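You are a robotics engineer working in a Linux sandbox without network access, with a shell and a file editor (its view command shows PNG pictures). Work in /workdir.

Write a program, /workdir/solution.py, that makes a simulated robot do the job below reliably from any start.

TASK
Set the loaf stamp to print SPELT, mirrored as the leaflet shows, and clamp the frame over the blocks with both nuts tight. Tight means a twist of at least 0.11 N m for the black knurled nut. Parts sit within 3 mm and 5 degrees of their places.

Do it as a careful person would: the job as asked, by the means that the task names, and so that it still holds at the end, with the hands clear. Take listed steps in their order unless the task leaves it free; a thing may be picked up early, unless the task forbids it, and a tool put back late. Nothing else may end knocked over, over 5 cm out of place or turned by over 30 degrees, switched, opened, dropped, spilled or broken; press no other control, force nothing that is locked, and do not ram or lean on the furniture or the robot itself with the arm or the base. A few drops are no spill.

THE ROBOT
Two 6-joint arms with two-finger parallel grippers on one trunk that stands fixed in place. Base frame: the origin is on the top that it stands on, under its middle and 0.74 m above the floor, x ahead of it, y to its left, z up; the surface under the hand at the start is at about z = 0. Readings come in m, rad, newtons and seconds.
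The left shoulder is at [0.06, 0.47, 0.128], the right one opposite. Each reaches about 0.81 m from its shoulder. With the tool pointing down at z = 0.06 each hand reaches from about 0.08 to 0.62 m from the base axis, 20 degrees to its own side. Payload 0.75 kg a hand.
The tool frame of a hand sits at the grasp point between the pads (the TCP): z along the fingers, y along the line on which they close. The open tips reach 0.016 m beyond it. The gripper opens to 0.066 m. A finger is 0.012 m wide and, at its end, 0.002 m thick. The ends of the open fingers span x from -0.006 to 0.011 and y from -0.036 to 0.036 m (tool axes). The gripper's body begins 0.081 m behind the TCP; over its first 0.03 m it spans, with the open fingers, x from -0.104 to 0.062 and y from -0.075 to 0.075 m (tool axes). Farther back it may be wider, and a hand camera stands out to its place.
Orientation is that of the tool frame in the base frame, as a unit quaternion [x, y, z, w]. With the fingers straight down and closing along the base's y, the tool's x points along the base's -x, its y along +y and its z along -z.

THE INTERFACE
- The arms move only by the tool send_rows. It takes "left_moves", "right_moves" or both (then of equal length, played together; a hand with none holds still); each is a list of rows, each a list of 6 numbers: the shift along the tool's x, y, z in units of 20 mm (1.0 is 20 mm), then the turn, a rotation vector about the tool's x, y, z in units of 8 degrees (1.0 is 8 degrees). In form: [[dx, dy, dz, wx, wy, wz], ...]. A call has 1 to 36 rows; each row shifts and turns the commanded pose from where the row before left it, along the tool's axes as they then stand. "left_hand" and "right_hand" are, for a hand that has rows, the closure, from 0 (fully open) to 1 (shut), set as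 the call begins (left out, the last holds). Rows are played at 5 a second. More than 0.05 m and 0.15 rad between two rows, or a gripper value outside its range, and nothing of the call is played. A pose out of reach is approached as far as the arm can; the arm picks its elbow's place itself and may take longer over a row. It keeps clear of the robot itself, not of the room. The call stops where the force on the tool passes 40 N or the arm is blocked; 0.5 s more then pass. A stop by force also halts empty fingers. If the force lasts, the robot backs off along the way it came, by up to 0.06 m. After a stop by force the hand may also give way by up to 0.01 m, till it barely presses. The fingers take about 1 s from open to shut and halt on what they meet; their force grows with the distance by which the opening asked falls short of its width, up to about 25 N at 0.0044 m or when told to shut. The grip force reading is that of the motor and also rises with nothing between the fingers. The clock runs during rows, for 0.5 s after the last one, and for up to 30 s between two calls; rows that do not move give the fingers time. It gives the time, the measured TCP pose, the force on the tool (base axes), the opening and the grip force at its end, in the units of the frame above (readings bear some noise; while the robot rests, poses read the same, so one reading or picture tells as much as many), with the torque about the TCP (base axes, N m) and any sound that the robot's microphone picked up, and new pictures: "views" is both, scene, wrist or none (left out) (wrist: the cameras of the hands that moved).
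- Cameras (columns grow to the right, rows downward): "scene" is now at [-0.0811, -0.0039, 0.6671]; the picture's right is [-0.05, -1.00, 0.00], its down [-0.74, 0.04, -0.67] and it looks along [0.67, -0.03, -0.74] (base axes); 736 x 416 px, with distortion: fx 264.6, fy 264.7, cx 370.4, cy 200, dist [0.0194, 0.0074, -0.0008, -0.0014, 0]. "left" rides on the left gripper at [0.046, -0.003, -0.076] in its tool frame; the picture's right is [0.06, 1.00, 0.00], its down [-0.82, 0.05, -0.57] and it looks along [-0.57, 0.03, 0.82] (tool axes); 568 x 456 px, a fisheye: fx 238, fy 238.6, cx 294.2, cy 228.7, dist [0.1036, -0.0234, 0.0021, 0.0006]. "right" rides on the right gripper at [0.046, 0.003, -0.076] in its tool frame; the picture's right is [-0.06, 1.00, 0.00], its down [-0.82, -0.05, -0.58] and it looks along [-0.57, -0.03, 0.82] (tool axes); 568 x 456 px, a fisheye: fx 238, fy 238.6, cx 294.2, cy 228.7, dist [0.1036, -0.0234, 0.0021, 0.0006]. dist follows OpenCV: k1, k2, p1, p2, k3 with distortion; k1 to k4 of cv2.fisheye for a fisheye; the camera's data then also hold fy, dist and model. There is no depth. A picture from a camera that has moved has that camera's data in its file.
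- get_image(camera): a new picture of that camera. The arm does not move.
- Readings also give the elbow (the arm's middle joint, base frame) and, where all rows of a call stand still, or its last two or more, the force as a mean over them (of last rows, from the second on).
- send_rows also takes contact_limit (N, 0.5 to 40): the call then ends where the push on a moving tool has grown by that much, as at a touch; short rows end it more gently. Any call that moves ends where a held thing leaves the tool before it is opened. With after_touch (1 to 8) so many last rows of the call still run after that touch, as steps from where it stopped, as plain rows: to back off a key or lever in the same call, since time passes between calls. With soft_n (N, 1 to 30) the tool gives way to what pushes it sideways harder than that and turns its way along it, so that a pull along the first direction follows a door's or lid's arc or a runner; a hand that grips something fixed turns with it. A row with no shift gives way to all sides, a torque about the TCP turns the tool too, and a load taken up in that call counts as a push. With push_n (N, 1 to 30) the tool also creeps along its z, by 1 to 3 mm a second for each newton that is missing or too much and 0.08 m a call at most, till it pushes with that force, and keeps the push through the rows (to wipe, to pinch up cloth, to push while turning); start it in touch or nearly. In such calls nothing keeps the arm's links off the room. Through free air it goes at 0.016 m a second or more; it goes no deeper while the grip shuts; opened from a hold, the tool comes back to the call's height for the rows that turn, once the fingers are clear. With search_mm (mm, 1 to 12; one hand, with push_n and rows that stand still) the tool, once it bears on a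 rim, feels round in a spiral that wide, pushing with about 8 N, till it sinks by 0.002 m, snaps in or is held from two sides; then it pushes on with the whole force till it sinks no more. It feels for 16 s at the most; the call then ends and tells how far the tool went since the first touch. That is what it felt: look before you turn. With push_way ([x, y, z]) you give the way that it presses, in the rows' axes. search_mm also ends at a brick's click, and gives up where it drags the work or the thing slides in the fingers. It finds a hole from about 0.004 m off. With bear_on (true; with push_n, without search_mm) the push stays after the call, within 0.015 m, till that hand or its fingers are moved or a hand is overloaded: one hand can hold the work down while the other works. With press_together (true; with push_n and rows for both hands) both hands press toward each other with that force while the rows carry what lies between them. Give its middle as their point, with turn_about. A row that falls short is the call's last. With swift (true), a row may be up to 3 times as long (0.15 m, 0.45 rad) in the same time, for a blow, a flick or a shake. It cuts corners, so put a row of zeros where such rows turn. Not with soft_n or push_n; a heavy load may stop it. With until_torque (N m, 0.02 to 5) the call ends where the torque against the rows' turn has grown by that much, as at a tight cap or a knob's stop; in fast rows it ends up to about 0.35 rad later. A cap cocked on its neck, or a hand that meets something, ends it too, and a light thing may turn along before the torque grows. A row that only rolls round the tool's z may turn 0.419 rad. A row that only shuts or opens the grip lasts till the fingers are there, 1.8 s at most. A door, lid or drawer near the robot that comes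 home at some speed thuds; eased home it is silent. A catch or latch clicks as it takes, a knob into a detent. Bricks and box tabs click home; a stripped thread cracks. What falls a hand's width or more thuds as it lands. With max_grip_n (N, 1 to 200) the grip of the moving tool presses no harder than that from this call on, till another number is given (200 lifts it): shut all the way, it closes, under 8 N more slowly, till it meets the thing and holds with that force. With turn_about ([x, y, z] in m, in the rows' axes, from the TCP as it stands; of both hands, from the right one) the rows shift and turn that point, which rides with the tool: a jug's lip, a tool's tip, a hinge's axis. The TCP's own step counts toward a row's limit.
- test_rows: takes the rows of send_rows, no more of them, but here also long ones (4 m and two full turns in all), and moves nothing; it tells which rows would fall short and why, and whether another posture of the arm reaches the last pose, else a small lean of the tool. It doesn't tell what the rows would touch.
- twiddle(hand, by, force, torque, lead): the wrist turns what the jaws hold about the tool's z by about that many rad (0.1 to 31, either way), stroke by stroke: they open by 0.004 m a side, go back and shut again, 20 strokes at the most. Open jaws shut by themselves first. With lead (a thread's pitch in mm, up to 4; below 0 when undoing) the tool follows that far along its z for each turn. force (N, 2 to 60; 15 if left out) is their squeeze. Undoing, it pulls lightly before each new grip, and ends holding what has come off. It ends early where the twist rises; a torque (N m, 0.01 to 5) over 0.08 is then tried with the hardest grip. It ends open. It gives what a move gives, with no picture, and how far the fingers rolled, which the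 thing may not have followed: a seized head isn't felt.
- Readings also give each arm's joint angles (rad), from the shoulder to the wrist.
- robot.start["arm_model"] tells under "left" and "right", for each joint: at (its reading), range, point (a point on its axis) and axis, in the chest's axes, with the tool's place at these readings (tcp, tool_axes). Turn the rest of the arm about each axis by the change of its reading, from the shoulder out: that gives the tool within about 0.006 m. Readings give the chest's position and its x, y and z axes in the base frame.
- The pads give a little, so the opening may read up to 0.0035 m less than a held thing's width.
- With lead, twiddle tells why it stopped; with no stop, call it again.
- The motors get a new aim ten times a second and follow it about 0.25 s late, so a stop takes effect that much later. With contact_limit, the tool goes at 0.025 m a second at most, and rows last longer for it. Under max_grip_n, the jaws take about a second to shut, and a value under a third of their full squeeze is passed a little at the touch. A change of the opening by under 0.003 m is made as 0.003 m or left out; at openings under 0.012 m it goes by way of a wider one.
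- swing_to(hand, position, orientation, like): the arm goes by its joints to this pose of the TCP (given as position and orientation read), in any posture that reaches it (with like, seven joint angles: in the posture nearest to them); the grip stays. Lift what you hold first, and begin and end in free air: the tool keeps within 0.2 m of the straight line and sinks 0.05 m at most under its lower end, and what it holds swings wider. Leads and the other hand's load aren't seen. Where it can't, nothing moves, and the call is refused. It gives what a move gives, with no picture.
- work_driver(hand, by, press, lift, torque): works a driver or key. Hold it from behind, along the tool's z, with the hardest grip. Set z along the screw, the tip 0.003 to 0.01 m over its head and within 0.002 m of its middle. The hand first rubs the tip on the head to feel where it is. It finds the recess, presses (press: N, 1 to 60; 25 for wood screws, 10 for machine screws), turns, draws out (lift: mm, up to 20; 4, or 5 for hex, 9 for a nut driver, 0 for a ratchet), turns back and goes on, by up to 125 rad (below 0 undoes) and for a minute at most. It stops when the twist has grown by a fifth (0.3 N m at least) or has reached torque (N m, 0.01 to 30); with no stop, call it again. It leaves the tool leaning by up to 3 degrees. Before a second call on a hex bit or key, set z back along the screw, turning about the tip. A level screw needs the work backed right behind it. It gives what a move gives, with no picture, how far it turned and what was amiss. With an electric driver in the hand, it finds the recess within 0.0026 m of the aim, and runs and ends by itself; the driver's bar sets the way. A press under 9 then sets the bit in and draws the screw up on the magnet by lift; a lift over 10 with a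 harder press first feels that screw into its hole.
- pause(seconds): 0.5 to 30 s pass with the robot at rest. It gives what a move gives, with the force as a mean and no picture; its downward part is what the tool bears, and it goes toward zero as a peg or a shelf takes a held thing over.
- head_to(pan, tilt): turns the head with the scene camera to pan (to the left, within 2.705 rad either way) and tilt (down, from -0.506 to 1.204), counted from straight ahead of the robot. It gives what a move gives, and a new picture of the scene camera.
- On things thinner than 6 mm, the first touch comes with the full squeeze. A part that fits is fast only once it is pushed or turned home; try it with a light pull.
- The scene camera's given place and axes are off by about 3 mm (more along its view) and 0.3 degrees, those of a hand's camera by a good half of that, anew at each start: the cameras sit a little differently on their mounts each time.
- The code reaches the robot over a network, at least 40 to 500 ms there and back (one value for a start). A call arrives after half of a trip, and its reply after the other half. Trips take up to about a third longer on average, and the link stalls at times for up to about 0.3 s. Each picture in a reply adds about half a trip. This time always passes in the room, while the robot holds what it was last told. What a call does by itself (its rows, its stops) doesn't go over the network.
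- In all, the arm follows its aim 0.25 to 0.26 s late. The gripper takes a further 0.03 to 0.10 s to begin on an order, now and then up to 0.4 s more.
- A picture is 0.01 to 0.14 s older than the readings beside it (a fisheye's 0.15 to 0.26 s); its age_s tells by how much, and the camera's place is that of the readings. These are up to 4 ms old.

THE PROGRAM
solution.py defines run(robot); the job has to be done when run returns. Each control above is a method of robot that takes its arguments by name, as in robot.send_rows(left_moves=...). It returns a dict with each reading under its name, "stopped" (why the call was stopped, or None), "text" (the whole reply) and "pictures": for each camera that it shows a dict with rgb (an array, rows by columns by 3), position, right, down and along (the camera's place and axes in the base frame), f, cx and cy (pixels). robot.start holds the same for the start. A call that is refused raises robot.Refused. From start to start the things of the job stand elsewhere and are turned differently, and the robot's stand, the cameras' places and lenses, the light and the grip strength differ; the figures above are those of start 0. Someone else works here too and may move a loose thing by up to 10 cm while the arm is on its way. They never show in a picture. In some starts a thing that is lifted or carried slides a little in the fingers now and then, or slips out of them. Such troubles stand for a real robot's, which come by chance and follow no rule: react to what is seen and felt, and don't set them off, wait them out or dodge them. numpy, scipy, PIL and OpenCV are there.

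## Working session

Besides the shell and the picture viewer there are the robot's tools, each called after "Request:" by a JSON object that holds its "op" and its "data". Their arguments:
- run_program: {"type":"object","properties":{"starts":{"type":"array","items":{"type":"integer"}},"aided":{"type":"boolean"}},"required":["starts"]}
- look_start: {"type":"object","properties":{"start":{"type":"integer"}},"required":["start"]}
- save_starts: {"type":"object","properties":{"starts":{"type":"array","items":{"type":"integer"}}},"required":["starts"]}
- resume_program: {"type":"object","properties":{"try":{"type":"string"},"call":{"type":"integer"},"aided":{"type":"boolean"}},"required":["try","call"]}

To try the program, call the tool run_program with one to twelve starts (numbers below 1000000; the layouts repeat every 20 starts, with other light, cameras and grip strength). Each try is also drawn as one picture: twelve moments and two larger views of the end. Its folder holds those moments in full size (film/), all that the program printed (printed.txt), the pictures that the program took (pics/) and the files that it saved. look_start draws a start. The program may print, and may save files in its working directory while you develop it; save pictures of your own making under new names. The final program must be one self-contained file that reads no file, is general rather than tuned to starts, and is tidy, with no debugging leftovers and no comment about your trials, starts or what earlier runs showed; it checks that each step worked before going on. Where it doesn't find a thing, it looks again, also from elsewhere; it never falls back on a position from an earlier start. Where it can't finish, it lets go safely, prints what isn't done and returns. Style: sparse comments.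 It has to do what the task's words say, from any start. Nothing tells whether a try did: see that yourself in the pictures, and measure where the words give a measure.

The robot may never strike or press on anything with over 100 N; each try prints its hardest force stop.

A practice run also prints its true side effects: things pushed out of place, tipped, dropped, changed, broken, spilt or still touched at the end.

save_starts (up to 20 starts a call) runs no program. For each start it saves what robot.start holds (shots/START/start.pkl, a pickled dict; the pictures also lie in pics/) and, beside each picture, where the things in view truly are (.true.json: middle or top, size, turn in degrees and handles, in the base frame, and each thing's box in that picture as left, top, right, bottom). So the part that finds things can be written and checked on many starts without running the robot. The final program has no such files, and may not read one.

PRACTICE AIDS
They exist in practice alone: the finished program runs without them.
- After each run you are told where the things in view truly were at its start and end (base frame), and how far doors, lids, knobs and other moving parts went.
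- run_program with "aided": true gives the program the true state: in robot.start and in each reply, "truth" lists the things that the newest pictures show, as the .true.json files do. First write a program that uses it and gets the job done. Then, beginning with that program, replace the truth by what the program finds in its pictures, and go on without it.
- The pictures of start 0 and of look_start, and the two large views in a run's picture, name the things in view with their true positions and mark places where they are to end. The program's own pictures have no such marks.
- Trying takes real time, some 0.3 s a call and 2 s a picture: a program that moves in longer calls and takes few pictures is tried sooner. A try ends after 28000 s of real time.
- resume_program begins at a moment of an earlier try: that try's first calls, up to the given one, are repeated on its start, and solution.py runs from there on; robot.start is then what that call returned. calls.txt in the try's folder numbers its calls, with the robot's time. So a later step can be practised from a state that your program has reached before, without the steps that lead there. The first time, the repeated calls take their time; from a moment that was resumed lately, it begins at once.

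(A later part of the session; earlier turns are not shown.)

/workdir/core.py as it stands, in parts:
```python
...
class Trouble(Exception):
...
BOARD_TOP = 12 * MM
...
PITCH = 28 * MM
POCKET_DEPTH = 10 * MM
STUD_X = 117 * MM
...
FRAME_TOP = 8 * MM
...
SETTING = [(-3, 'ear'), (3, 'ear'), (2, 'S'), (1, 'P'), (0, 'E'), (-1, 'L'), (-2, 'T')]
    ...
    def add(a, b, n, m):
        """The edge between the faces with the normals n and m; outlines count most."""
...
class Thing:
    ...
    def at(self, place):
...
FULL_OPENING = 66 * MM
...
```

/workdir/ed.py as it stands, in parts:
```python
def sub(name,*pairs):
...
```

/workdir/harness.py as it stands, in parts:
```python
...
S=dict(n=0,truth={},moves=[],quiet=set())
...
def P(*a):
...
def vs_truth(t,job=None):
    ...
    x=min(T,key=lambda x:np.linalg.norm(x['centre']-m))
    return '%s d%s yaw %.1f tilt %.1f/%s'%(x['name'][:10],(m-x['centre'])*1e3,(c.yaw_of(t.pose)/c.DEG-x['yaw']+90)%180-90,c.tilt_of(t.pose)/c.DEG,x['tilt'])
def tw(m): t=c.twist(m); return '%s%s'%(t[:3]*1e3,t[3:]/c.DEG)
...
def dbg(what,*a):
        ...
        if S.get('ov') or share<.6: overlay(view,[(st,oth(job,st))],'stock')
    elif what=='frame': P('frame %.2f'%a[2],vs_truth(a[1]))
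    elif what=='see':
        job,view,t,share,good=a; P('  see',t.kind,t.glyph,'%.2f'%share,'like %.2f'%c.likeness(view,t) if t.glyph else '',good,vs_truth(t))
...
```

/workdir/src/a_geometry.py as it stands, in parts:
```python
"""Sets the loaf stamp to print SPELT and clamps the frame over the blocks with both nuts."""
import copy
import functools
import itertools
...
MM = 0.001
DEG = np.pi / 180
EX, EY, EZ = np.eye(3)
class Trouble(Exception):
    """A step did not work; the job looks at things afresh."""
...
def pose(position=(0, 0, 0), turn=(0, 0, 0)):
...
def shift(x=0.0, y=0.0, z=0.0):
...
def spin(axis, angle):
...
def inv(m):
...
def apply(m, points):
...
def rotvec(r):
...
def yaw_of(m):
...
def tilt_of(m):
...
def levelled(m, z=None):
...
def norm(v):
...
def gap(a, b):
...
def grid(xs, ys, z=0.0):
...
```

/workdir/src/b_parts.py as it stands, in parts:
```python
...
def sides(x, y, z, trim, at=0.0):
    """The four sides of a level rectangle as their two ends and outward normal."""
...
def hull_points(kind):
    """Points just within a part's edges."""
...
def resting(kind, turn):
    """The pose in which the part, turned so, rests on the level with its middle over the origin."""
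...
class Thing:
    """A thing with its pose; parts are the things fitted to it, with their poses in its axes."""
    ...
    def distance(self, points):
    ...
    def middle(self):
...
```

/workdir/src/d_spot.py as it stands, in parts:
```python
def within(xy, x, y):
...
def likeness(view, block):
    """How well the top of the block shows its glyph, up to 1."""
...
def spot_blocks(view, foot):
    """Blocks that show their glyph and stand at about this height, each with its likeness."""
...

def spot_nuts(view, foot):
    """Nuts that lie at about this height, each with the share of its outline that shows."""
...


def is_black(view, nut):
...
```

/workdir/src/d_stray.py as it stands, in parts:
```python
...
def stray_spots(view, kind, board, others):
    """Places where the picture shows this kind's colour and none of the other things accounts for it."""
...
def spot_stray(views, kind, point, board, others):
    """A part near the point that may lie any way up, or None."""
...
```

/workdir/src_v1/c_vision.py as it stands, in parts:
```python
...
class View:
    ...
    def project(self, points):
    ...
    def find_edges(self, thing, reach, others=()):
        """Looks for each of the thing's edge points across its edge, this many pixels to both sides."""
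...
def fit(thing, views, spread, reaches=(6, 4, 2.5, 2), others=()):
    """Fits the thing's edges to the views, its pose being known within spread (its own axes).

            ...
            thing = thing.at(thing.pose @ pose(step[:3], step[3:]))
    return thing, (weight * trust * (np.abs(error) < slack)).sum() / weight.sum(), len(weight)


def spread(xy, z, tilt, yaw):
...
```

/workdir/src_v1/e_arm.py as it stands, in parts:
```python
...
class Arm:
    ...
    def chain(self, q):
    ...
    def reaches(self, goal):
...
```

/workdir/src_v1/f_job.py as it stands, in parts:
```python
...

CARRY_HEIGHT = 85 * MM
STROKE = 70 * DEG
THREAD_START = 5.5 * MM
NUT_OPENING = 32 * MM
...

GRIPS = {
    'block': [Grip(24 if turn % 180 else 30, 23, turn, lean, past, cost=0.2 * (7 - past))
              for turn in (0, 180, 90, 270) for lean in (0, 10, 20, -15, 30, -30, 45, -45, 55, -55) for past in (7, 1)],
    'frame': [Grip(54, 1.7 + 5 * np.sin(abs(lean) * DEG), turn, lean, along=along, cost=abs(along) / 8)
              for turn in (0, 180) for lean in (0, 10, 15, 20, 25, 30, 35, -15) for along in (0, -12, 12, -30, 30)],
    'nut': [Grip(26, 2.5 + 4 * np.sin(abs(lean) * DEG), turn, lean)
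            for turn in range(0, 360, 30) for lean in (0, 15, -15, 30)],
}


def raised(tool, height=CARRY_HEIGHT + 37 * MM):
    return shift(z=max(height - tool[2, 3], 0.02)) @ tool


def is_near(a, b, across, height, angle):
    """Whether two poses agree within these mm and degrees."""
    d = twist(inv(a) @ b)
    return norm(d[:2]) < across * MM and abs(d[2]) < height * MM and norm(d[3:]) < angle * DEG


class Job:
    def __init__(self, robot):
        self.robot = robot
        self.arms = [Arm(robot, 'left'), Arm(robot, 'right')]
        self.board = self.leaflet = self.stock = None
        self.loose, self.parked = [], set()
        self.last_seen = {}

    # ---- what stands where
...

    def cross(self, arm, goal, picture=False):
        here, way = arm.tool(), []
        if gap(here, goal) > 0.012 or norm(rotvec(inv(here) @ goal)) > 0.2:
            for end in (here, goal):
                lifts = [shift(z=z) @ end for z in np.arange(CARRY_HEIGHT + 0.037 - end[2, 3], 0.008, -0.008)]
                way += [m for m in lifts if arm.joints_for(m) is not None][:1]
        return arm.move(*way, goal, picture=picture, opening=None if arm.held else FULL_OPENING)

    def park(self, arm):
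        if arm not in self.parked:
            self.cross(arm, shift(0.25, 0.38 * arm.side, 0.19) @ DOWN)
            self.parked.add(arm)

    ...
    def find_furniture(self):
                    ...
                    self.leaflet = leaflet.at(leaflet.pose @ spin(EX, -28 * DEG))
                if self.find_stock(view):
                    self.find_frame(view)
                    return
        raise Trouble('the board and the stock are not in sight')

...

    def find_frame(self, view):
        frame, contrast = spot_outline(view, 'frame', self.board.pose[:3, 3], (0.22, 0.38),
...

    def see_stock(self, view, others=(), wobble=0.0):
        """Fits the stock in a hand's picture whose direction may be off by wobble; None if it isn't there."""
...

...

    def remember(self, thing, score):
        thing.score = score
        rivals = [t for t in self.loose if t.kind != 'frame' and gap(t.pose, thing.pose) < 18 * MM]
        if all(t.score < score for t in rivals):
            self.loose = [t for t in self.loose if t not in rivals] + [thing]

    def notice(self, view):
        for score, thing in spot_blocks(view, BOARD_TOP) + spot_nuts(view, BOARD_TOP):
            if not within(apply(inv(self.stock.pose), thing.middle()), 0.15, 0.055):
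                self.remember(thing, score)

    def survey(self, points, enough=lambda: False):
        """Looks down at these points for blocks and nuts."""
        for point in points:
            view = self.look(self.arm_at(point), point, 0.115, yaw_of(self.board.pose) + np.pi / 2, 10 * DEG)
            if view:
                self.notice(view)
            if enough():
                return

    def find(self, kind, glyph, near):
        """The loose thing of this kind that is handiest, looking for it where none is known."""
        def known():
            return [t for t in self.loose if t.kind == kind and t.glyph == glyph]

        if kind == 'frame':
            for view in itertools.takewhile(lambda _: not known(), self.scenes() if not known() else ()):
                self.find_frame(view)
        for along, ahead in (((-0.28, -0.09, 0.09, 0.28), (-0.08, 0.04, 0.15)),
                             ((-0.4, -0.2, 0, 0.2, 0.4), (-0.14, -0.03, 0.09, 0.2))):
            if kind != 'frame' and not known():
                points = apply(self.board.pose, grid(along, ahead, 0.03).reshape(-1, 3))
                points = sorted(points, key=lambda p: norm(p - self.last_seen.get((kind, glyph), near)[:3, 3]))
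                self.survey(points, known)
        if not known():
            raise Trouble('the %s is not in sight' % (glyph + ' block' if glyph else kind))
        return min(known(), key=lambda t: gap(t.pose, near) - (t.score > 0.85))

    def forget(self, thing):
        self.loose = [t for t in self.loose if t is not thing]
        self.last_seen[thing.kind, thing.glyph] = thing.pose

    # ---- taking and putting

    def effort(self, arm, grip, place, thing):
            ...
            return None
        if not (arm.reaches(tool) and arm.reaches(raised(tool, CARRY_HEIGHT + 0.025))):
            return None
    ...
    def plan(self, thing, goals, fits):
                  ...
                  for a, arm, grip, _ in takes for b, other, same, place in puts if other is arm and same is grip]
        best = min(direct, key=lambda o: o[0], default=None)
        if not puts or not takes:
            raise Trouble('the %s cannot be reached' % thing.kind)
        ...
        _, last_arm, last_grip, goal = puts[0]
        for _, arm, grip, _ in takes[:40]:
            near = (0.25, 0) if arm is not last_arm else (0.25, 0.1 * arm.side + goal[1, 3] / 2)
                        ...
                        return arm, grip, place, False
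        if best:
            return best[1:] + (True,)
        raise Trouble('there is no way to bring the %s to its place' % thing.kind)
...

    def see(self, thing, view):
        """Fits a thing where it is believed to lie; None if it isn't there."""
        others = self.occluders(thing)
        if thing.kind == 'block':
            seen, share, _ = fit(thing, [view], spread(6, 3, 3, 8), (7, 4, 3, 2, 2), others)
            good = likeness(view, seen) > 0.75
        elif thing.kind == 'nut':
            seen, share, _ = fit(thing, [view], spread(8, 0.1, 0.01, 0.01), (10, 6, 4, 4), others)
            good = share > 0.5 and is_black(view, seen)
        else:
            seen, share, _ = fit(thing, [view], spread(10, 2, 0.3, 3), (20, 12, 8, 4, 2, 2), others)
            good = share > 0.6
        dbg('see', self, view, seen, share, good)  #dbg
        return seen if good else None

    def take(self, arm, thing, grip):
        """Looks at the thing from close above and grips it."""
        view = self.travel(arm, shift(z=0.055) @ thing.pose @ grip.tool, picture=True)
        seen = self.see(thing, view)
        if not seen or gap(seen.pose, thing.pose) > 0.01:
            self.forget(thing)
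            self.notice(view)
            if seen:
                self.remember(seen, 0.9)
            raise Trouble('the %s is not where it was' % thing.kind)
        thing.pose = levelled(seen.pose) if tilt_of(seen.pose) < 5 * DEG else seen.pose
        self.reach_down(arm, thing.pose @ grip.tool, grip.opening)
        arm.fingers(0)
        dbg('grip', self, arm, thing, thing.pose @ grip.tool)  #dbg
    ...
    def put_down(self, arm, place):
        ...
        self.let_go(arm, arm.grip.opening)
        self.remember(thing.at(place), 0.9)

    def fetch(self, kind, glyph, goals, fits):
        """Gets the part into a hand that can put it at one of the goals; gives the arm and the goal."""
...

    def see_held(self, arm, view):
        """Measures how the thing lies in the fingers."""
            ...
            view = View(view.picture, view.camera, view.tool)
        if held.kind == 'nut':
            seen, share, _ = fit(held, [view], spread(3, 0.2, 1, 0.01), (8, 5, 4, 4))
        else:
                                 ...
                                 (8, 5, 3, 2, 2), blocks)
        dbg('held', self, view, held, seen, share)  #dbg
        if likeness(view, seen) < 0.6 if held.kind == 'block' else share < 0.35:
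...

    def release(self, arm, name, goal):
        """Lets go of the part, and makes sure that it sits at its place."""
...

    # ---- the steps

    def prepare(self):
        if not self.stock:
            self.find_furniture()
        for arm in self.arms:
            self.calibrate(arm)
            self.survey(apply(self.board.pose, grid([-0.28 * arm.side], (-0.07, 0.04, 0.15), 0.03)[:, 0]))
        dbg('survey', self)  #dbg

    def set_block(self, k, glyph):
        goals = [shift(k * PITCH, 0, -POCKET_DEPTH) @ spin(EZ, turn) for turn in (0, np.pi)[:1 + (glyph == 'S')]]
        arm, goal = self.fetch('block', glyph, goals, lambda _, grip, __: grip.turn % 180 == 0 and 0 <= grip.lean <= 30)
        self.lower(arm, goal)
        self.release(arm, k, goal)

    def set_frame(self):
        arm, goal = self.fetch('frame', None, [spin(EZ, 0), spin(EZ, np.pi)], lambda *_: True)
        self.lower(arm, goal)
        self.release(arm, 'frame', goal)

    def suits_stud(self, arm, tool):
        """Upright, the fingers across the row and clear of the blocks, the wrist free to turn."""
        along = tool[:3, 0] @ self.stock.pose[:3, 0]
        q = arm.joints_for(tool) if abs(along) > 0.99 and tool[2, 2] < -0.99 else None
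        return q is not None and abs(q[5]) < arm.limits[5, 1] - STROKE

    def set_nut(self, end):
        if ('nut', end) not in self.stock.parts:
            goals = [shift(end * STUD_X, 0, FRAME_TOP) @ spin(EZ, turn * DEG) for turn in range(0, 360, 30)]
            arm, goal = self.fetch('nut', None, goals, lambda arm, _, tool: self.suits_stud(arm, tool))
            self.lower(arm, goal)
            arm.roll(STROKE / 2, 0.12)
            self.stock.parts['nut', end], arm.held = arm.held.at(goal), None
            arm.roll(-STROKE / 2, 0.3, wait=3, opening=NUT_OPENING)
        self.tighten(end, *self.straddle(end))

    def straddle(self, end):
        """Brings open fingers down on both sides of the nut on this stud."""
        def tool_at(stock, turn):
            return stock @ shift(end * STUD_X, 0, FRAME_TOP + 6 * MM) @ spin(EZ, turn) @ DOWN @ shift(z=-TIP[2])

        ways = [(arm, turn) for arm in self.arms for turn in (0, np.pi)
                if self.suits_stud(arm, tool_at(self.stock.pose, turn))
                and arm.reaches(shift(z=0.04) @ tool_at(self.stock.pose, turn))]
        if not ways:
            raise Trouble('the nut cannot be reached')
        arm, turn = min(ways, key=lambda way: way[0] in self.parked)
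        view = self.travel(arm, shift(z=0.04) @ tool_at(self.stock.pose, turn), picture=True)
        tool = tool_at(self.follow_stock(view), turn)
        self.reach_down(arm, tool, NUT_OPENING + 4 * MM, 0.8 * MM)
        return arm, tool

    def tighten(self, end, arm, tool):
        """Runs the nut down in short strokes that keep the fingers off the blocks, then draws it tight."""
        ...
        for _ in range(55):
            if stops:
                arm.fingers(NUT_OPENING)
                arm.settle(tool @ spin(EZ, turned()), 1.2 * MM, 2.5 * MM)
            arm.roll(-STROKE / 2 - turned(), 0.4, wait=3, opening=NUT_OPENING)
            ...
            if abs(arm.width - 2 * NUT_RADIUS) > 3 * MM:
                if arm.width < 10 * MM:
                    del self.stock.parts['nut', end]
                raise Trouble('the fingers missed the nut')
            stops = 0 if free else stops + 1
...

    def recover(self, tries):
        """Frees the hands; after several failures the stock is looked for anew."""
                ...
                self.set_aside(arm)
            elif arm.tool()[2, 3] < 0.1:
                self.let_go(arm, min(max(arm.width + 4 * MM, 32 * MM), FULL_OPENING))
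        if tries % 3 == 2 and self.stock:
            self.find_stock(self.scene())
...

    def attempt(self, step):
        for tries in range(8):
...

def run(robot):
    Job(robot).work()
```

```bash
cd /workdir && python3 - <<'E'
from ed import sub
sub('c_vision.py',
"""    return thing, (weight * trust * (np.abs(error) < slack)).sum() / weight.sum(), len(weight)
""","""    return thing, (weight * trust * (np.abs(error) < slack)).sum() / weight.sum(), len(weight)
""")
sub('f_job.py',
"CARRY_HEIGHT = 85 * MM\n","TRAVEL_HEIGHT = 122 * MM\nLEAST_LIFT = 110 * MM\n",
("GRIPS = {","class Job:"),
'''GRIPS = {
    'block': [Grip(24 if turn % 180 else 30, 23, turn, lean, past, cost=0.2 * (7 - past))
              for turn in (0, 180, 90, 270) for lean in (0, 10, 20, -15, 30, -30, 45, -45, 55, -55) for past in (7, 1)]
             + [Grip(24, 14, turn, lean, 3) for turn in (90, 270) for lean in (135, -135, 145, -145, 155, -155)],
    'frame': [Grip(54, 0.3 + 5 * np.sin(abs(lean) * DEG), turn, lean, along=along, cost=abs(along) / 8)
              for turn in (0, 180) for lean in (0, 10, 15, 20, 25, 30, 35, -15, -30)
              for along in (0, -12, 12, -30, 30)],
    'nut': [Grip(26, 1.5 + 5 * np.sin(abs(lean) * DEG), turn, lean, past=3 * (abs(lean) > 30))
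            for turn in range(0, 360, 30) for lean in (0, 15, -15, 30, -30, 45, -45, 55, -55)],
}

# How a part may be put down on its way; a block that lies face down is first laid on its end.
RESTS = {'block': [shift()] + [resting('block', spin(EX, a * DEG)) for a in (100, -100)],
         'frame': [shift()], 'nut': [shift()]}


def sits(thing, place):
    """Whether the part lies at this place; the blocks leave a frame that is down no play along the row."""
    d = inv(place) @ thing.pose
    across = abs(d[1, 3]) if thing.kind == 'frame' else norm(d[:2, 3])
    turned = 0 if thing.kind == 'nut' else abs(yaw_of(d))
    return (across < 2.5 * MM and -3 * MM < d[2, 3] < RIMS[thing.kind][1] + 3 * MM
            and tilt_of(d) < (1.5 if thing.kind == 'frame' else 7) * DEG and turned < 5 * DEG)


''',
"        self.loose, self.parked = [], set()\n","        self.loose, self.parked, self.tight = [], set(), set()\n",
("    def cross(self, arm, goal, picture=False):","    def park("),
'''    def cross(self, arm, goal, picture=False):
        tops = [apply(t.pose, hull_points(t.kind))[:, 2].max() + 0.045 for t in self.loose]
        height = max([0.16 if ('frame', None) in self.last_seen else TRAVEL_HEIGHT] + tops)
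        here, way = arm.tool(), []
        if gap(here, goal) > 0.012 or norm(rotvec(inv(here) @ goal)) > 0.2:
            for end in (here, goal):
                lifts = [shift(z=z) @ end for z in np.arange(height - end[2, 3], 0.008, -0.008)]
                way += [m for m in lifts if arm.joints_for(m) is not None][:1]
        return arm.move(*way, goal, picture=picture, opening=None if arm.held else FULL_OPENING)

''',
"""                if self.find_stock(view):
                    self.find_frame(view)
                    return
""","""                if self.find_stock(view):
                    return
""",
("    def find_frame(self, view):","    def see_stock("),"",
("    def remember(self, thing, score):","    # ---- taking and putting"),
'''    def remember(self, thing, score):
        thing.score = score
        rivals = [t for t in self.loose if t.kind == thing.kind
                  and (t.kind == 'frame' or norm(t.middle() - thing.middle()) < 18 * MM)]
        if all(t.score < score for t in rivals):
            self.loose = [t for t in self.loose if t not in rivals] + [thing]

    def forget(self, thing, lost=True):
        self.loose = [t for t in self.loose if t is not thing]
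        if lost:
            self.last_seen[thing.kind, thing.glyph] = thing.middle()

    def notice(self, view):
        """Takes note of the blocks and nuts that stand upright on the board."""
        for score, thing in spot_blocks(view, BOARD_TOP) + spot_nuts(view, BOARD_TOP):
            clear = all(t.distance(thing.middle()) > 9 * MM for t in self.things() if t.kind in ('stock', 'frame'))
            if clear and within(apply(inv(self.board.pose), thing.middle()), 0.42, 0.17):
                self.remember(thing, score)

    def look_down(self, point):
        view = self.look(self.arm_at(point), point, 0.115, yaw_of(self.board.pose) + np.pi / 2, 10 * DEG)
        if view:
            self.notice(view)
        return view

    def examine(self, kind, point):
        """Looks at a spot from several sides for a part that may lie any way up."""
        arm = self.arm_at(point)
        away = np.arctan2(*(point - arm.points[1])[1::-1])
        views = [self.look(arm, point, 0.16 if kind == 'frame' else 0.1, away + turn * DEG, lean * DEG)
                 for turn, lean in ((75, 30), (0, 35), (0, -10), (-75, 30))]
        views = [view for view in views if view]
        thing = len(views) > 1 and spot_stray(views, kind, point, self.board, self.things(self.board))
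        dbg('examined', self, kind, point, views, thing)  #dbg
        if thing:
            self.remember(thing, 1.0)

    def search(self, kind, start, enough):
        """Looks for parts of this kind at the start, then all over the board and around it."""
        points, tried = [start], []
        for along, ahead in (((-0.28, -0.09, 0.09, 0.28), (-0.08, 0.04, 0.15)),
                             ((-0.4, -0.2, 0, 0.2, 0.4), (-0.19, -0.03, 0.09, 0.21))):
            level = apply(self.board.pose, grid(along, ahead, 0.03).reshape(-1, 3))
            points += sorted(level, key=lambda p: norm(p - start))
        for point in points:
            view = self.look_down(point)
            spots = stray_spots(view, kind, self.board, self.things(self.board)) if view else []
            for spot in sorted(spots, key=lambda p: norm(p - start)) + [start] * (point is start):
                if not enough() and all(norm(spot - other) > 0.03 for other in tried):
                    tried.append(spot)
                    self.examine(kind, spot)
            if enough():
                return

    def find(self, kind, glyph, count, near):
        """The handiest of the so many loose parts of this kind, or a fallen block that may be one of them."""
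        def known(glyph):
            return [t for t in self.loose if t.kind == kind and t.glyph == glyph]

        def enough():
            return len(known(glyph)) >= count or glyph and known(None)

        if not enough():
            self.search(kind, np.r_[self.last_seen.get((kind, glyph), near)[:2], 0.04], enough)
        self.last_seen.pop((kind, glyph), None)
        choice = known(glyph) if len(known(glyph)) >= count else known(None) or known(glyph)
        if not choice:
            raise Trouble('the %s is not in sight' % (glyph + ' block' if glyph else kind))
        return min(choice, key=lambda t: norm(t.middle() - near) - (t.score > 0.85))

''',
"arm.reaches(raised(tool, CARRY_HEIGHT + 0.025))","arm.reaches(shift(z=max(LEAST_LIFT - tool[2, 3], 0.02)) @ tool)",
"""        best = min(direct, key=lambda o: o[0], default=None)
""","""        best = min(direct if thing.glyph or thing.kind != 'block' else [], key=lambda o: o[0], default=None)
""",
("        for _, arm, grip, _ in takes[:40]:","        if best:\n            return best[1:]"),
'''        for rest, (_, arm, grip, _) in itertools.product(RESTS[thing.kind][:1 if best else None], takes[:40]):
            near = (0.25, 0) if arm is not last_arm else (0.25, 0.1 * arm.side + goal[1, 3] / 2)
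            for spot in self.free_spots(thing, near)[:24:3]:
                for turn in np.array([0, 180, 90, -90, 45, -45, 135, -135]) * DEG:
                    place = pose(spot, EZ * (yaw_of(goal) + turn)) @ rest
                    if self.effort(arm, grip, place, thing) == 0 and (
                            tilt_of(rest) > 1 or self.effort(last_arm, last_grip, place, thing) == 0):
                        return arm, grip, place, False
''',
("    def see(self, thing, view):","    def take("),
'''    def see(self, thing, view):
        """Fits a thing where it is believed to lie; None if it isn't there."""
        others = self.occluders(thing)
        if thing.kind == 'block':
            seen, share, _ = fit(thing, [view], spread(6, 3, 3, 8) if thing.glyph else spread(2, 2, 2, 2),
                                 (7, 4, 3, 2, 2), others)
            good = likeness(view, seen) > 0.75 if thing.glyph else share > 0.45
        elif thing.kind == 'nut':
            seen, share, _ = fit(thing, [view], spread(8, 0.1, 0.01, 0.01) if tilt_of(thing.pose) < 5 * DEG
                                 else spread(2, 2, 1, 0.01), (10, 6, 4, 4), others)
            good = share > 0.5 and is_black(view, seen)
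        else:
            seen, share, _ = fit(thing, [view], spread(3, 1.5, 0.5, 2), (9, 6, 4, 2, 2), others)
            good = share > 0.6
        dbg('see', self, view, seen, share, good)  #dbg
        return seen if good else None

''',
"""        if not seen or gap(seen.pose, thing.pose) > 0.01:
            self.forget(thing)
            self.notice(view)
            if seen:
                self.remember(seen, 0.9)
            raise Trouble('the %s is not where it was' % thing.kind)
        thing.pose = levelled(seen.pose) if tilt_of(seen.pose) < 5 * DEG else seen.pose
        self.reach_down(arm, thing.pose @ grip.tool, grip.opening)
""","""        self.forget(thing)
        if not seen or gap(seen.pose, thing.pose) > 0.01 or thing.kind == 'frame' and not shows_end(view, seen):
            self.notice(view)
            raise Trouble('the %s is not where it was' % thing.kind)
        thing.pose = levelled(seen.pose) if tilt_of(seen.pose) < 2 * DEG else seen.pose
        self.reach_down(arm, thing.pose @ grip.tool, grip.opening)
""",
"""        self.forget(thing)
        arm.held, arm.grip =""","""        del self.last_seen[thing.kind, thing.glyph]
        arm.held, arm.grip =""",
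("    def fetch(self, kind, glyph, goals, fits):","    def see_held("),
'''    def fetch(self, name, kind, glyph, count, goals, fits):
        """Gets the part into a hand that can put it at one of the goals; gives the arm and the goal.

        A part that is found sitting at a goal stays there, and no arm is given.
        """
        for _ in range(6):
            places = [self.stock.pose @ goal for goal in goals]
            thing = self.find(kind, glyph, count, places[0][:3, 3])
            for goal, place in zip(goals, places):
                if thing.glyph == glyph and sits(thing, place):
                    self.forget(thing, lost=False)
                    self.stock.parts[name] = thing.at(goal)
                    return None, goal
            arm, grip, place, final = self.plan(thing, places, fits)
            dbg('plan', self, thing, arm, grip, place, final)  #dbg
            self.take(arm, thing, grip)
            if final:
                return arm, inv(self.stock.pose) @ place
            self.put_down(arm, place)
            self.last_seen[kind, glyph] = place[:3, 3]
        raise Trouble('the %s could not be brought within reach' % kind)

''',
"""        self.remember(thing.at(place), 0.9)
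""","""        if thing.glyph or thing.kind != 'block':
            self.remember(thing.at(place), 0.9)
""",
("        if held.kind == 'nut':\n            seen, share","        dbg('held'"),
'''        free, reaches = (spread(3, 0.2, 1, 0.01), (8, 5, 4, 4)) if held.kind == 'nut' else (
            np.multiply(spread(3, 3, 3, 1), [1, 0.25, 1, 0.33, 1, 1]), (8, 5, 3, 2, 2))
        slid = [held.at(shift(z=-d * MM) @ held.pose) for d in ((0,) if held.kind == 'nut' else (0, 4, 8))]
        seen, share, _ = max((fit(start, [view], free, reaches, blocks) for start in slid), key=lambda f: f[1])
''',
("    def release(self, arm, name, goal):","    # ---- the steps"),
'''    def confirm(self, names, views):
        """Makes sure that these parts sit at their places; any that no view shows there counts as lost."""
        for view in filter(None, views):
            stock = self.see_stock(view)
            for name in list(names) if stock else ():
                part = self.stock.parts[name]
                seen = self.see(part.at(stock.pose @ part.pose), view)
                dbg('seated', self, name, seen, stock.pose @ part.pose)  #dbg
                if seen and sits(seen, stock.pose @ part.pose):
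                    names.remove(name)
            if not names:
                return
        for part in map(self.stock.parts.pop, names):
            self.forget(part.at(self.stock.pose @ part.pose))
        raise Trouble('the %s does not sit right' % part.kind)

    def overviews(self, along=0.0):
        """Pictures of the row from its two long sides."""
        point = apply(self.stock.pose, EX * along)
        across = np.arctan2(*self.stock.pose[1::-1, 1] * np.sign(self.stock.pose[0, 1]))
        return (self.look(self.arm_at(point), point, 0.1, across, lean * DEG) for lean in (30, 0))

    def release(self, arm, name, goal):
        self.stock.parts[name] = arm.held.at(goal)
        view = self.let_go(arm, arm.grip.opening, picture=True)
        self.confirm([name], itertools.chain([view], self.overviews(goal[0, 3])))

''',
("    def prepare(self):","    def suits_stud("),
'''    def prepare(self):
        if not self.stock:
            self.find_furniture()
        for arm in self.arms:
            self.calibrate(arm)
            for point in apply(self.board.pose, grid([-0.28 * arm.side], (-0.07, 0.04, 0.15), 0.03)[:, 0]):
                self.look_down(point)
        self.find('frame', None, 1, self.stock.pose[:3, 3])
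        self.prepared = True
        dbg('survey', self)  #dbg

    def set_block(self, k, glyph):
        goals = [shift(k * PITCH, 0, -POCKET_DEPTH) @ spin(EZ, turn) for turn in (0, np.pi)[:1 + (glyph == 'S')]]
        count = sum(g == glyph and pocket not in self.stock.parts for pocket, g in SETTING)
        arm, goal = self.fetch(k, 'block', glyph, count, goals,
                               lambda _, grip, __: grip.turn % 180 == 0 and 0 <= grip.lean <= 30)
        if arm:
            self.lower(arm, goal)
            self.release(arm, k, goal)

    def set_frame(self):
        if ('frame', None) not in self.last_seen:
            self.confirm([k for k, _ in SETTING], self.overviews())
        arm, goal = self.fetch('frame', 'frame', None, 1, [shift(), spin(EZ, np.pi)], lambda *_: True)
        if arm:
            self.lower(arm, goal)
            self.release(arm, 'frame', goal)

''',
("    def set_nut(self, end):","    def straddle("),
'''    def set_nut(self, end):
        name, seat = ('nut', end), shift(end * STUD_X, 0, FRAME_TOP)
        if name not in self.stock.parts:
            arm, goal = self.fetch(name, 'nut', None, 2 - len(self.tight),
                                   [seat @ spin(EZ, turn * DEG) for turn in range(0, 360, 30)],
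                                   lambda arm, _, tool: self.suits_stud(arm, tool))
            if arm:
                self.lower(arm, goal)
                arm.roll(STROKE / 2, 0.12)
                self.stock.parts[name], arm.held = arm.held.at(goal), None
                arm.roll(-STROKE / 2, 0.3, wait=3, opening=NUT_OPENING)
        self.tighten(*self.straddle(end))
        for view in filter(None, self.overviews(end * STUD_X)):
            nut = Thing('nut', self.follow_stock(view) @ seat)
            seen, share, _ = fit(nut, [view], spread(0.4, 5, 0.01, 0.01), (10, 6, 4, 4), self.occluders(nut))
            dbg('nutdown', self, view, seen, share, nut)  #dbg
            if share > 0.5 and seen.pose[2, 3] < nut.pose[2, 3] + 2.5 * MM:
                self.tight.add(end)
                return
        raise Trouble('the nut is not down on the frame')

''',
"""        tool = tool_at(self.follow_stock(view), turn)
        self.reach_down(""","""        stock = self.follow_stock(view)
        self.confirm([('nut', end)], itertools.chain([view], self.overviews(end * STUD_X)))
        tool = tool_at(stock, turn)
        if gap(arm.tool(), tool) > 0.012:
            self.travel(arm, shift(z=0.04) @ tool)
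        self.reach_down(""",
"FRAME_TOP + 6 * MM) @ spin(EZ, turn)","FRAME_TOP + 5 * MM) @ spin(EZ, turn)",
"    def tighten(self, end, arm, tool):","    def tighten(self, arm, tool):",
"""            if stops:
                arm.fingers(NUT_OPENING)
""","""            if stops or norm(arm.miss(tool) * [1, 1, 0.6]) > 2 * MM:
                arm.fingers(NUT_OPENING)
""",
"""                if arm.width < 10 * MM:
                    del self.stock.parts['nut', end]
""","",
("    def attempt(self, step):","def run(robot):"),
'''    def steps_left(self):
        parts = self.stock.parts if self.stock else {}
        steps = [('finding the parts', self.prepared, self.prepare)]
        steps += [('the %s block in pocket %d' % (glyph, k + 4), k in parts, functools.partial(self.set_block, k, glyph))
                  for k, glyph in SETTING]
        steps += [('the frame', 'frame' in parts, self.set_frame)]
        steps += [('the %s nut' % which, end in self.tight, functools.partial(self.set_nut, end))
                  for which, end in (('first', 1), ('second', -1))]
        return [(name, step) for name, done, step in steps if not done]

    def attempt(self, step, failures):
        try:
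            self.recover(failures)
            step()
            return True
        except (Trouble, self.robot.Refused) as trouble:
            print(trouble)
            return False

    def work(self):
        failures = collections.Counter()
        while self.steps_left() and max(failures.values(), default=0) < 10:
            name, step = self.steps_left()[0]
            if not self.attempt(step, failures[name]):
                failures[name] += 1
            else:  #dbg
                dbg('checkpoint', self, str(len(self.steps_left())))  #dbg
        any(self.attempt(lambda: list(map(self.park, self.arms)), 0) for _ in range(3))
        left = [name for name, _ in self.steps_left()]
        print('Not done: ' + ', '.join(left) if left else 'The stamp is set and clamped.')


''',
"        self.last_seen = {}\n","        self.last_seen, self.prepared = {}, False\n",
"            elif arm.tool()[2, 3] < 0.1:","            elif failures and arm.tool()[2, 3] < 0.1:",
"def recover(self, tries):","def recover(self, failures):","if tries % 3 == 2 and","if failures % 3 == 2 and",
)
sub('a_geometry.py',"import copy\n","import collections\nimport copy\n")
sub('d_spot.py',"def spot_nuts(view, foot):",'''def shows_end(view, frame):
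    """Whether the edges of one of the frame's ends are where its pose says."""
    found = view.find_edges(frame, 2)
    found = found[(np.abs(found[:, 0]) > 0.132) | (np.abs(found[:, 0]) > 0.097) & (np.abs(found[:, 1]) < 0.015)]
    error = ((found[:, 3:5] - view.project(apply(frame.pose, found[:, :3]))) * found[:, 5:7]).sum(1) if len(found) else 0
    return len(found) > 5 and np.mean(found[:, 8] * (np.abs(error) < 1)) > 0.45


def spot_nuts(view, foot):''')
sub('/workdir/harness.py',
"    elif what=='frame': P('frame %.2f'%a[2],vs_truth(a[1]))\n",
"""    elif what=='stray':
        views,t,score,share=a; P('    hyp votes %.2f share %.2f'%(score,share),vs_truth(t))
    elif what=='examined':
        job,kind,point,views,t=a; P('  EXAMINED',kind,(point*1e3).round(),len(views),(t.glyph,vs_truth(t)) if t else None)
        os.makedirs('ex',exist_ok=True); pickle.dump((kind,point,[(v.picture,v.camera,v.tool,job.arm_at(point).width) for v in views],job.board,job.things(job.board),copy.deepcopy(S['truth'])),open('ex/%03d.pkl'%S['n'],'wb'))
    elif what=='nutdown':
        job,view,t,share,nut=a; P('  NUTDOWN %.2f'%share,tw(c.inv(nut.pose)@t.pose),vs_truth(t))
""",
"'%s d%s yaw %.1f tilt %.1f/%s'","'%s d%s yaw %.1f tilt %.1f/%s'")
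E
./devmode.sh; python3 -c "import harness"
```

```text
(no output)
```

Request:
{"op": "run_program", "data": {"starts": [0,11,15,13], "aided": true}}

```text
start 0: the program ran to its end; ended at 3802 s after 1002 calls; force stops 0; side effects: none; picture: runs/024_start0/film.png
truly, at the start (base frame, m): walnut stamp stock middle [0.365, 0.07, 0.038], turned -90.0 degrees; letter-p block middle [0.324, 0.268, 0.031], turned 93.0 degrees; wheat-ear block middle [0.557, 0.279, 0.025], turned 88.0 degrees; letter-t block middle [0.524, 0.333, 0.03], turned 144.0 degrees; letter-l block middle [0.31, -0.13, 0.03], turned -88.0 degrees; wheat-ear block middle [0.31, -0.195, 0.031], turned 88.0 degrees; letter-s block middle [0.422, -0.228, 0.031], turned 9.0 degrees; letter-e block middle [0.444, 0.222, 0.03], turned 93.0 degrees; keeper frame middle [0.504, 0.057, 0.016], turned -91.0 degrees; black knurled nut middle [0.344, -0.273, 0.019], turned -132.0 degrees; black knurled nut middle [0.449, -0.152, 0.019], turned 109.0 degrees; letter-y block middle [0.39, -0.13, 0.031], turned -94.0 degrees; loaf stamp board middle [0.37, 0.07, 0.006], turned -90.0 degrees; letter-o block middle [0.31, 0.335, 0.031], turned -93.0 degrees; loaf stamp leaflet middle [0.645, -0.17, 0.133], turned -90.0 degrees
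truly, at the end (base frame, m): walnut stamp stock middle [0.365, 0.07, 0.038], turned -90.0 degrees; letter-p block middle [0.324, 0.268, 0.031], turned 93.0 degrees; wheat-ear block middle [0.557, 0.279, 0.025], turned 88.0 degrees; letter-t block middle [0.524, 0.333, 0.03], turned 144.0 degrees; letter-l block middle [0.31, -0.13, 0.03], turned -88.0 degrees; wheat-ear block middle [0.365, 0.154, 0.053], turned -90.0 degrees; letter-s block middle [0.422, -0.228, 0.031], turned 9.0 degrees; letter-e block middle [0.444, 0.222, 0.03], turned 93.0 degrees; keeper frame middle [0.504, 0.057, 0.016], turned -91.0 degrees; black knurled nut middle [0.344, -0.273, 0.019], turned -132.0 degrees; black knurled nut middle [0.449, -0.152, 0.019], turned 109.0 degrees; letter-o block middle [0.31, 0.335, 0.031], turned -93.0 degrees; letter-y block middle [0.39, -0.13, 0.031], turned -94.0 degrees; loaf stamp board middle [0.37, 0.07, 0.006], turned -90.0 degrees; napkin middle [0.548, -0.566, 0.026], its own corners [[0.475, -0.494, 0.001], [0.531, -0.617, 0.001], [0.5, -0.658, 0.01], [0.69, -0.5, 0.003]], 23% lying open; dark trug handle middle [0.425, 0.69, 0.008], turned -90.0 degrees
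the frame is not in sight
the block is not where it was
the ear block is not in sight
the ear block is not in sight
the ear block is not in sight
the ear block is not in sight
the ear block is not in sight
the ear block is not in sight
the ear block is not in sight
the ear block is not in sight
the ear block is not in sight
the ear block is not in sight
Not done: the ear block in pocket 7, the S block in pocket 6, the P block in pocket 5, the E block in pocket 4, the L block in pocket 3, the T block in pocket 2, the frame, the first nut, the second nut
calls 1002 t 3802.2 cpu 485 10:152 9:380

start 11: the program ran to its end; ended at 2798 s after 723 calls; force stops 0; side effects: none; picture: runs/024_start11/film.png
truly, at the start (base frame, m): walnut stamp stock middle [0.365, 0.07, 0.038], turned -90.0 degrees; letter-p block middle [0.31, 0.27, 0.031], turned -90.0 degrees; wheat-ear block middle [0.379, 0.397, 0.031], turned 178.0 degrees; letter-t block middle [0.58, 0.231, 0.017], turned -98.0 degrees; letter-l block middle [0.327, -0.284, 0.03], turned 39.0 degrees; wheat-ear block middle [0.325, -0.113, 0.031], turned 39.0 degrees; letter-s block middle [0.362, -0.168, 0.031], turned 90.0 degrees; letter-e block middle [0.464, 0.388, 0.03], turned -46.0 degrees; keeper frame middle [0.485, 0.04, 0.016], turned -90.0 degrees; black knurled nut middle [0.47, -0.271, 0.019], turned 93.0 degrees; black knurled nut middle [0.441, -0.196, 0.019], turned -11.0 degrees; letter-y block middle [0.39, -0.13, 0.031], turned -94.0 degrees; loaf stamp board middle [0.37, 0.07, 0.006], turned -90.0 degrees; letter-o block middle [0.31, 0.335, 0.031], turned -93.0 degrees; loaf stamp leaflet middle [0.645, -0.17, 0.133], turned -90.0 degrees
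truly, at the end (base frame, m): walnut stamp stock middle [0.365, 0.07, 0.038], turned -90.0 degrees; letter-p block middle [0.366, 0.042, 0.053], turned -90.0 degrees; wheat-ear block middle [0.365, 0.154, 0.053], turned -90.0 degrees; letter-t block middle [0.257, 0.173, 0.029], turned -91.0 degrees; letter-l block middle [0.365, 0.098, 0.052], turned -90.0 degrees; wheat-ear block middle [0.365, -0.014, 0.053], turned -90.0 degrees; letter-s block middle [0.365, 0.014, 0.053], turned 90.0 degrees; letter-e block middle [0.365, 0.07, 0.052], turned -90.0 degrees; keeper frame middle [0.485, 0.04, 0.016], turned -90.0 degrees; black knurled nut middle [0.47, -0.271, 0.019], turned 93.0 degrees; black knurled nut middle [0.441, -0.196, 0.019], turned -11.0 degrees; letter-o block middle [0.31, 0.335, 0.031], turned -93.0 degrees; letter-y block middle [0.39, -0.13, 0.031], turned -94.0 degrees; loaf stamp board middle [0.37, 0.07, 0.006], turned -90.0 degrees; napkin middle [0.548, -0.566, 0.026], its own corners [[0.475, -0.494, 0.001], [0.531, -0.618, 0.001], [0.5, -0.659, 0.01], [0.69, -0.5, 0.003]], 23% lying open; dark trug handle middle [0.425, 0.69, 0.008], turned -90.0 degrees
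the T block is not in sight
the T block is not in sight
the T block is not in sight
the T block is not in sight
the T block is not in sight
the T block is not in sight
the T block is not in sight
the T block is not in sight
the block is not where it was
the T block is not in sight
Not done: the T block in pocket 2, the frame, the first nut, the second nut
calls 723 t 2797.9 cpu 320 10:28 9:38 8:50 7:73 6:88 5:97 4:117

start 15: the program ran to its end; ended at 4284 s after 1083 calls; force stops 0; side effects: none; picture: runs/024_start15/film.png
truly, at the start (base frame, m): walnut stamp stock middle [0.365, -0.03, 0.038], turned -90.0 degrees; letter-p block middle [0.31, 0.17, 0.031], turned -90.0 degrees; wheat-ear block middle [0.489, 0.28, 0.031], turned 61.0 degrees; letter-t block middle [0.421, 0.201, 0.03], turned 67.0 degrees; letter-l block middle [0.31, -0.23, 0.03], turned -88.0 degrees; wheat-ear block middle [0.31, -0.295, 0.031], turned 88.0 degrees; letter-s block middle [0.371, -0.365, 0.031], turned -111.0 degrees; letter-e block middle [0.569, 0.217, 0.012], turned -152.0 degrees; keeper frame middle [0.485, -0.06, 0.016], turned -90.0 degrees; black knurled nut middle [0.391, -0.275, 0.019], turned -3.0 degrees; black knurled nut middle [0.454, -0.339, 0.019], turned 163.0 degrees; dark trug handle middle [0.425, 0.59, 0.008], turned -90.0 degrees; letter-y block middle [0.39, -0.23, 0.031], turned -94.0 degrees; trug middle [0.591, 0.597, 0.065], turned -90.0 degrees; loaf stamp leaflet middle [0.645, -0.27, 0.133], turned -90.0 degrees; loaf stamp board middle [0.37, -0.03, 0.006], turned -90.0 degrees
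truly, at the end (base frame, m): walnut stamp stock middle [0.365, -0.03, 0.038], turned -90.0 degrees; letter-p block middle [0.365, -0.058, 0.053], turned -90.0 degrees; wheat-ear block middle [0.365, 0.054, 0.053], turned -90.0 degrees; letter-t block middle [0.421, 0.201, 0.03], turned 67.0 degrees; letter-l block middle [0.31, -0.23, 0.03], turned -88.0 degrees; wheat-ear block middle [0.365, -0.114, 0.053], turned -90.0 degrees; letter-s block middle [0.365, -0.086, 0.053], turned -90.0 degrees; letter-e block middle [0.569, 0.217, 0.012], turned -152.0 degrees; keeper frame middle [0.485, -0.06, 0.016], turned -90.0 degrees; black knurled nut middle [0.391, -0.275, 0.019], turned -3.0 degrees; black knurled nut middle [0.454, -0.339, 0.019], turned 163.0 degrees; letter-o block middle [0.31, 0.235, 0.031], turned -93.0 degrees; letter-y block middle [0.39, -0.23, 0.031], turned -94.0 degrees; dark trug handle middle [0.425, 0.59, 0.008], turned -90.0 degrees; loaf stamp leaflet middle [0.645, -0.27, 0.133], turned -90.0 degrees; loaf stamp board middle [0.37, -0.03, 0.006], turned -90.0 degrees
the frame is not in sight
the E block is not in sight
the E block is not in sight
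the E block is not in sight
the E block is not in sight
the E block is not in sight
the E block is not in sight
the E block is not in sight
the E block is not in sight
the E block is not in sight
the E block is not in sight
Not done: the E block in pocket 4, the L block in pocket 3, the T block in pocket 2, the frame, the first nut, the second nut
calls 1083 t 4284.3 cpu 438 10:145 9:162 8:173 7:191 6:203

start 13: the program ran to its end; ended at 6368 s after 1456 calls; force stops 0; side effects: none; picture: runs/024_start13/film.png
truly, at the start (base frame, m): walnut stamp stock middle [0.365, 0.07, 0.038], turned -90.0 degrees; letter-p block middle [0.323, 0.247, 0.031], turned -121.0 degrees; wheat-ear block middle [0.399, 0.397, 0.031], turned -12.0 degrees; letter-t block middle [0.466, 0.386, 0.03], turned 88.0 degrees; letter-l block middle [0.31, -0.142, 0.03], turned -132.0 degrees; wheat-ear block middle [0.31, -0.195, 0.031], turned 88.0 degrees; letter-s block middle [0.355, -0.271, 0.031], turned -39.0 degrees; letter-e block middle [0.432, 0.333, 0.03], turned -116.0 degrees; keeper frame middle [0.485, 0.04, 0.016], turned -90.0 degrees; black knurled nut middle [0.419, -0.301, 0.019], turned 141.0 degrees; black knurled nut middle [0.463, -0.128, 0.019], turned -60.0 degrees; loaf stamp board middle [0.37, 0.07, 0.006], turned -90.0 degrees; letter-y block middle [0.39, -0.13, 0.031], turned -94.0 degrees; letter-o block middle [0.31, 0.335, 0.031], turned -93.0 degrees; loaf stamp leaflet middle [0.645, -0.17, 0.133], turned -90.0 degrees
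truly, at the end (base frame, m): walnut stamp stock middle [0.365, 0.07, 0.038], turned -90.0 degrees; letter-p block middle [0.323, 0.247, 0.031], turned -121.0 degrees; wheat-ear block middle [0.399, 0.397, 0.031], turned -12.0 degrees; letter-t block middle [0.466, 0.386, 0.03], turned 88.0 degrees; letter-l block middle [0.31, -0.142, 0.03], turned -132.0 degrees; wheat-ear block middle [0.31, -0.195, 0.031], turned 88.0 degrees; letter-s block middle [0.355, -0.271, 0.031], turned -39.0 degrees; letter-e block middle [0.432, 0.333, 0.03], turned -116.0 degrees; keeper frame middle [0.485, 0.04, 0.016], turned -90.0 degrees; black knurled nut middle [0.419, -0.301, 0.019], turned 141.0 degrees; black knurled nut middle [0.463, -0.128, 0.019], turned -60.0 degrees; letter-o block middle [0.31, 0.335, 0.031], turned -93.0 degrees; letter-y block middle [0.39, -0.13, 0.031], turned -94.0 degrees; loaf stamp board middle [0.37, 0.07, 0.006], turned -90.0 degrees; napkin middle [0.548, -0.566, 0.026], its own corners [[0.475, -0.494, 0.001], [0.531, -0.617, 0.001], [0.5, -0.658, 0.01], [0.69, -0.5, 0.003]], 23% lying open; dark trug handle middle [0.425, 0.69, 0.008], turned -90.0 degrees
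the frame is not in sight
the frame is not in sight
the frame is not in sight
the frame is not in sight
the frame is not in sight
the frame is not in sight
the frame is not in sight
the frame is not in sight
the frame is not in sight
the frame is not in sight
Not done: finding the parts, the ear block in pocket 1, the ear block in pocket 7, the S block in pocket 6, the P block in pocket 5, the E block in pocket 4, the L block in pocket 3, the T block in pocket 2, the frame, the first nut, the second nut
calls 1456 t 6367.8 cpu 1085
```

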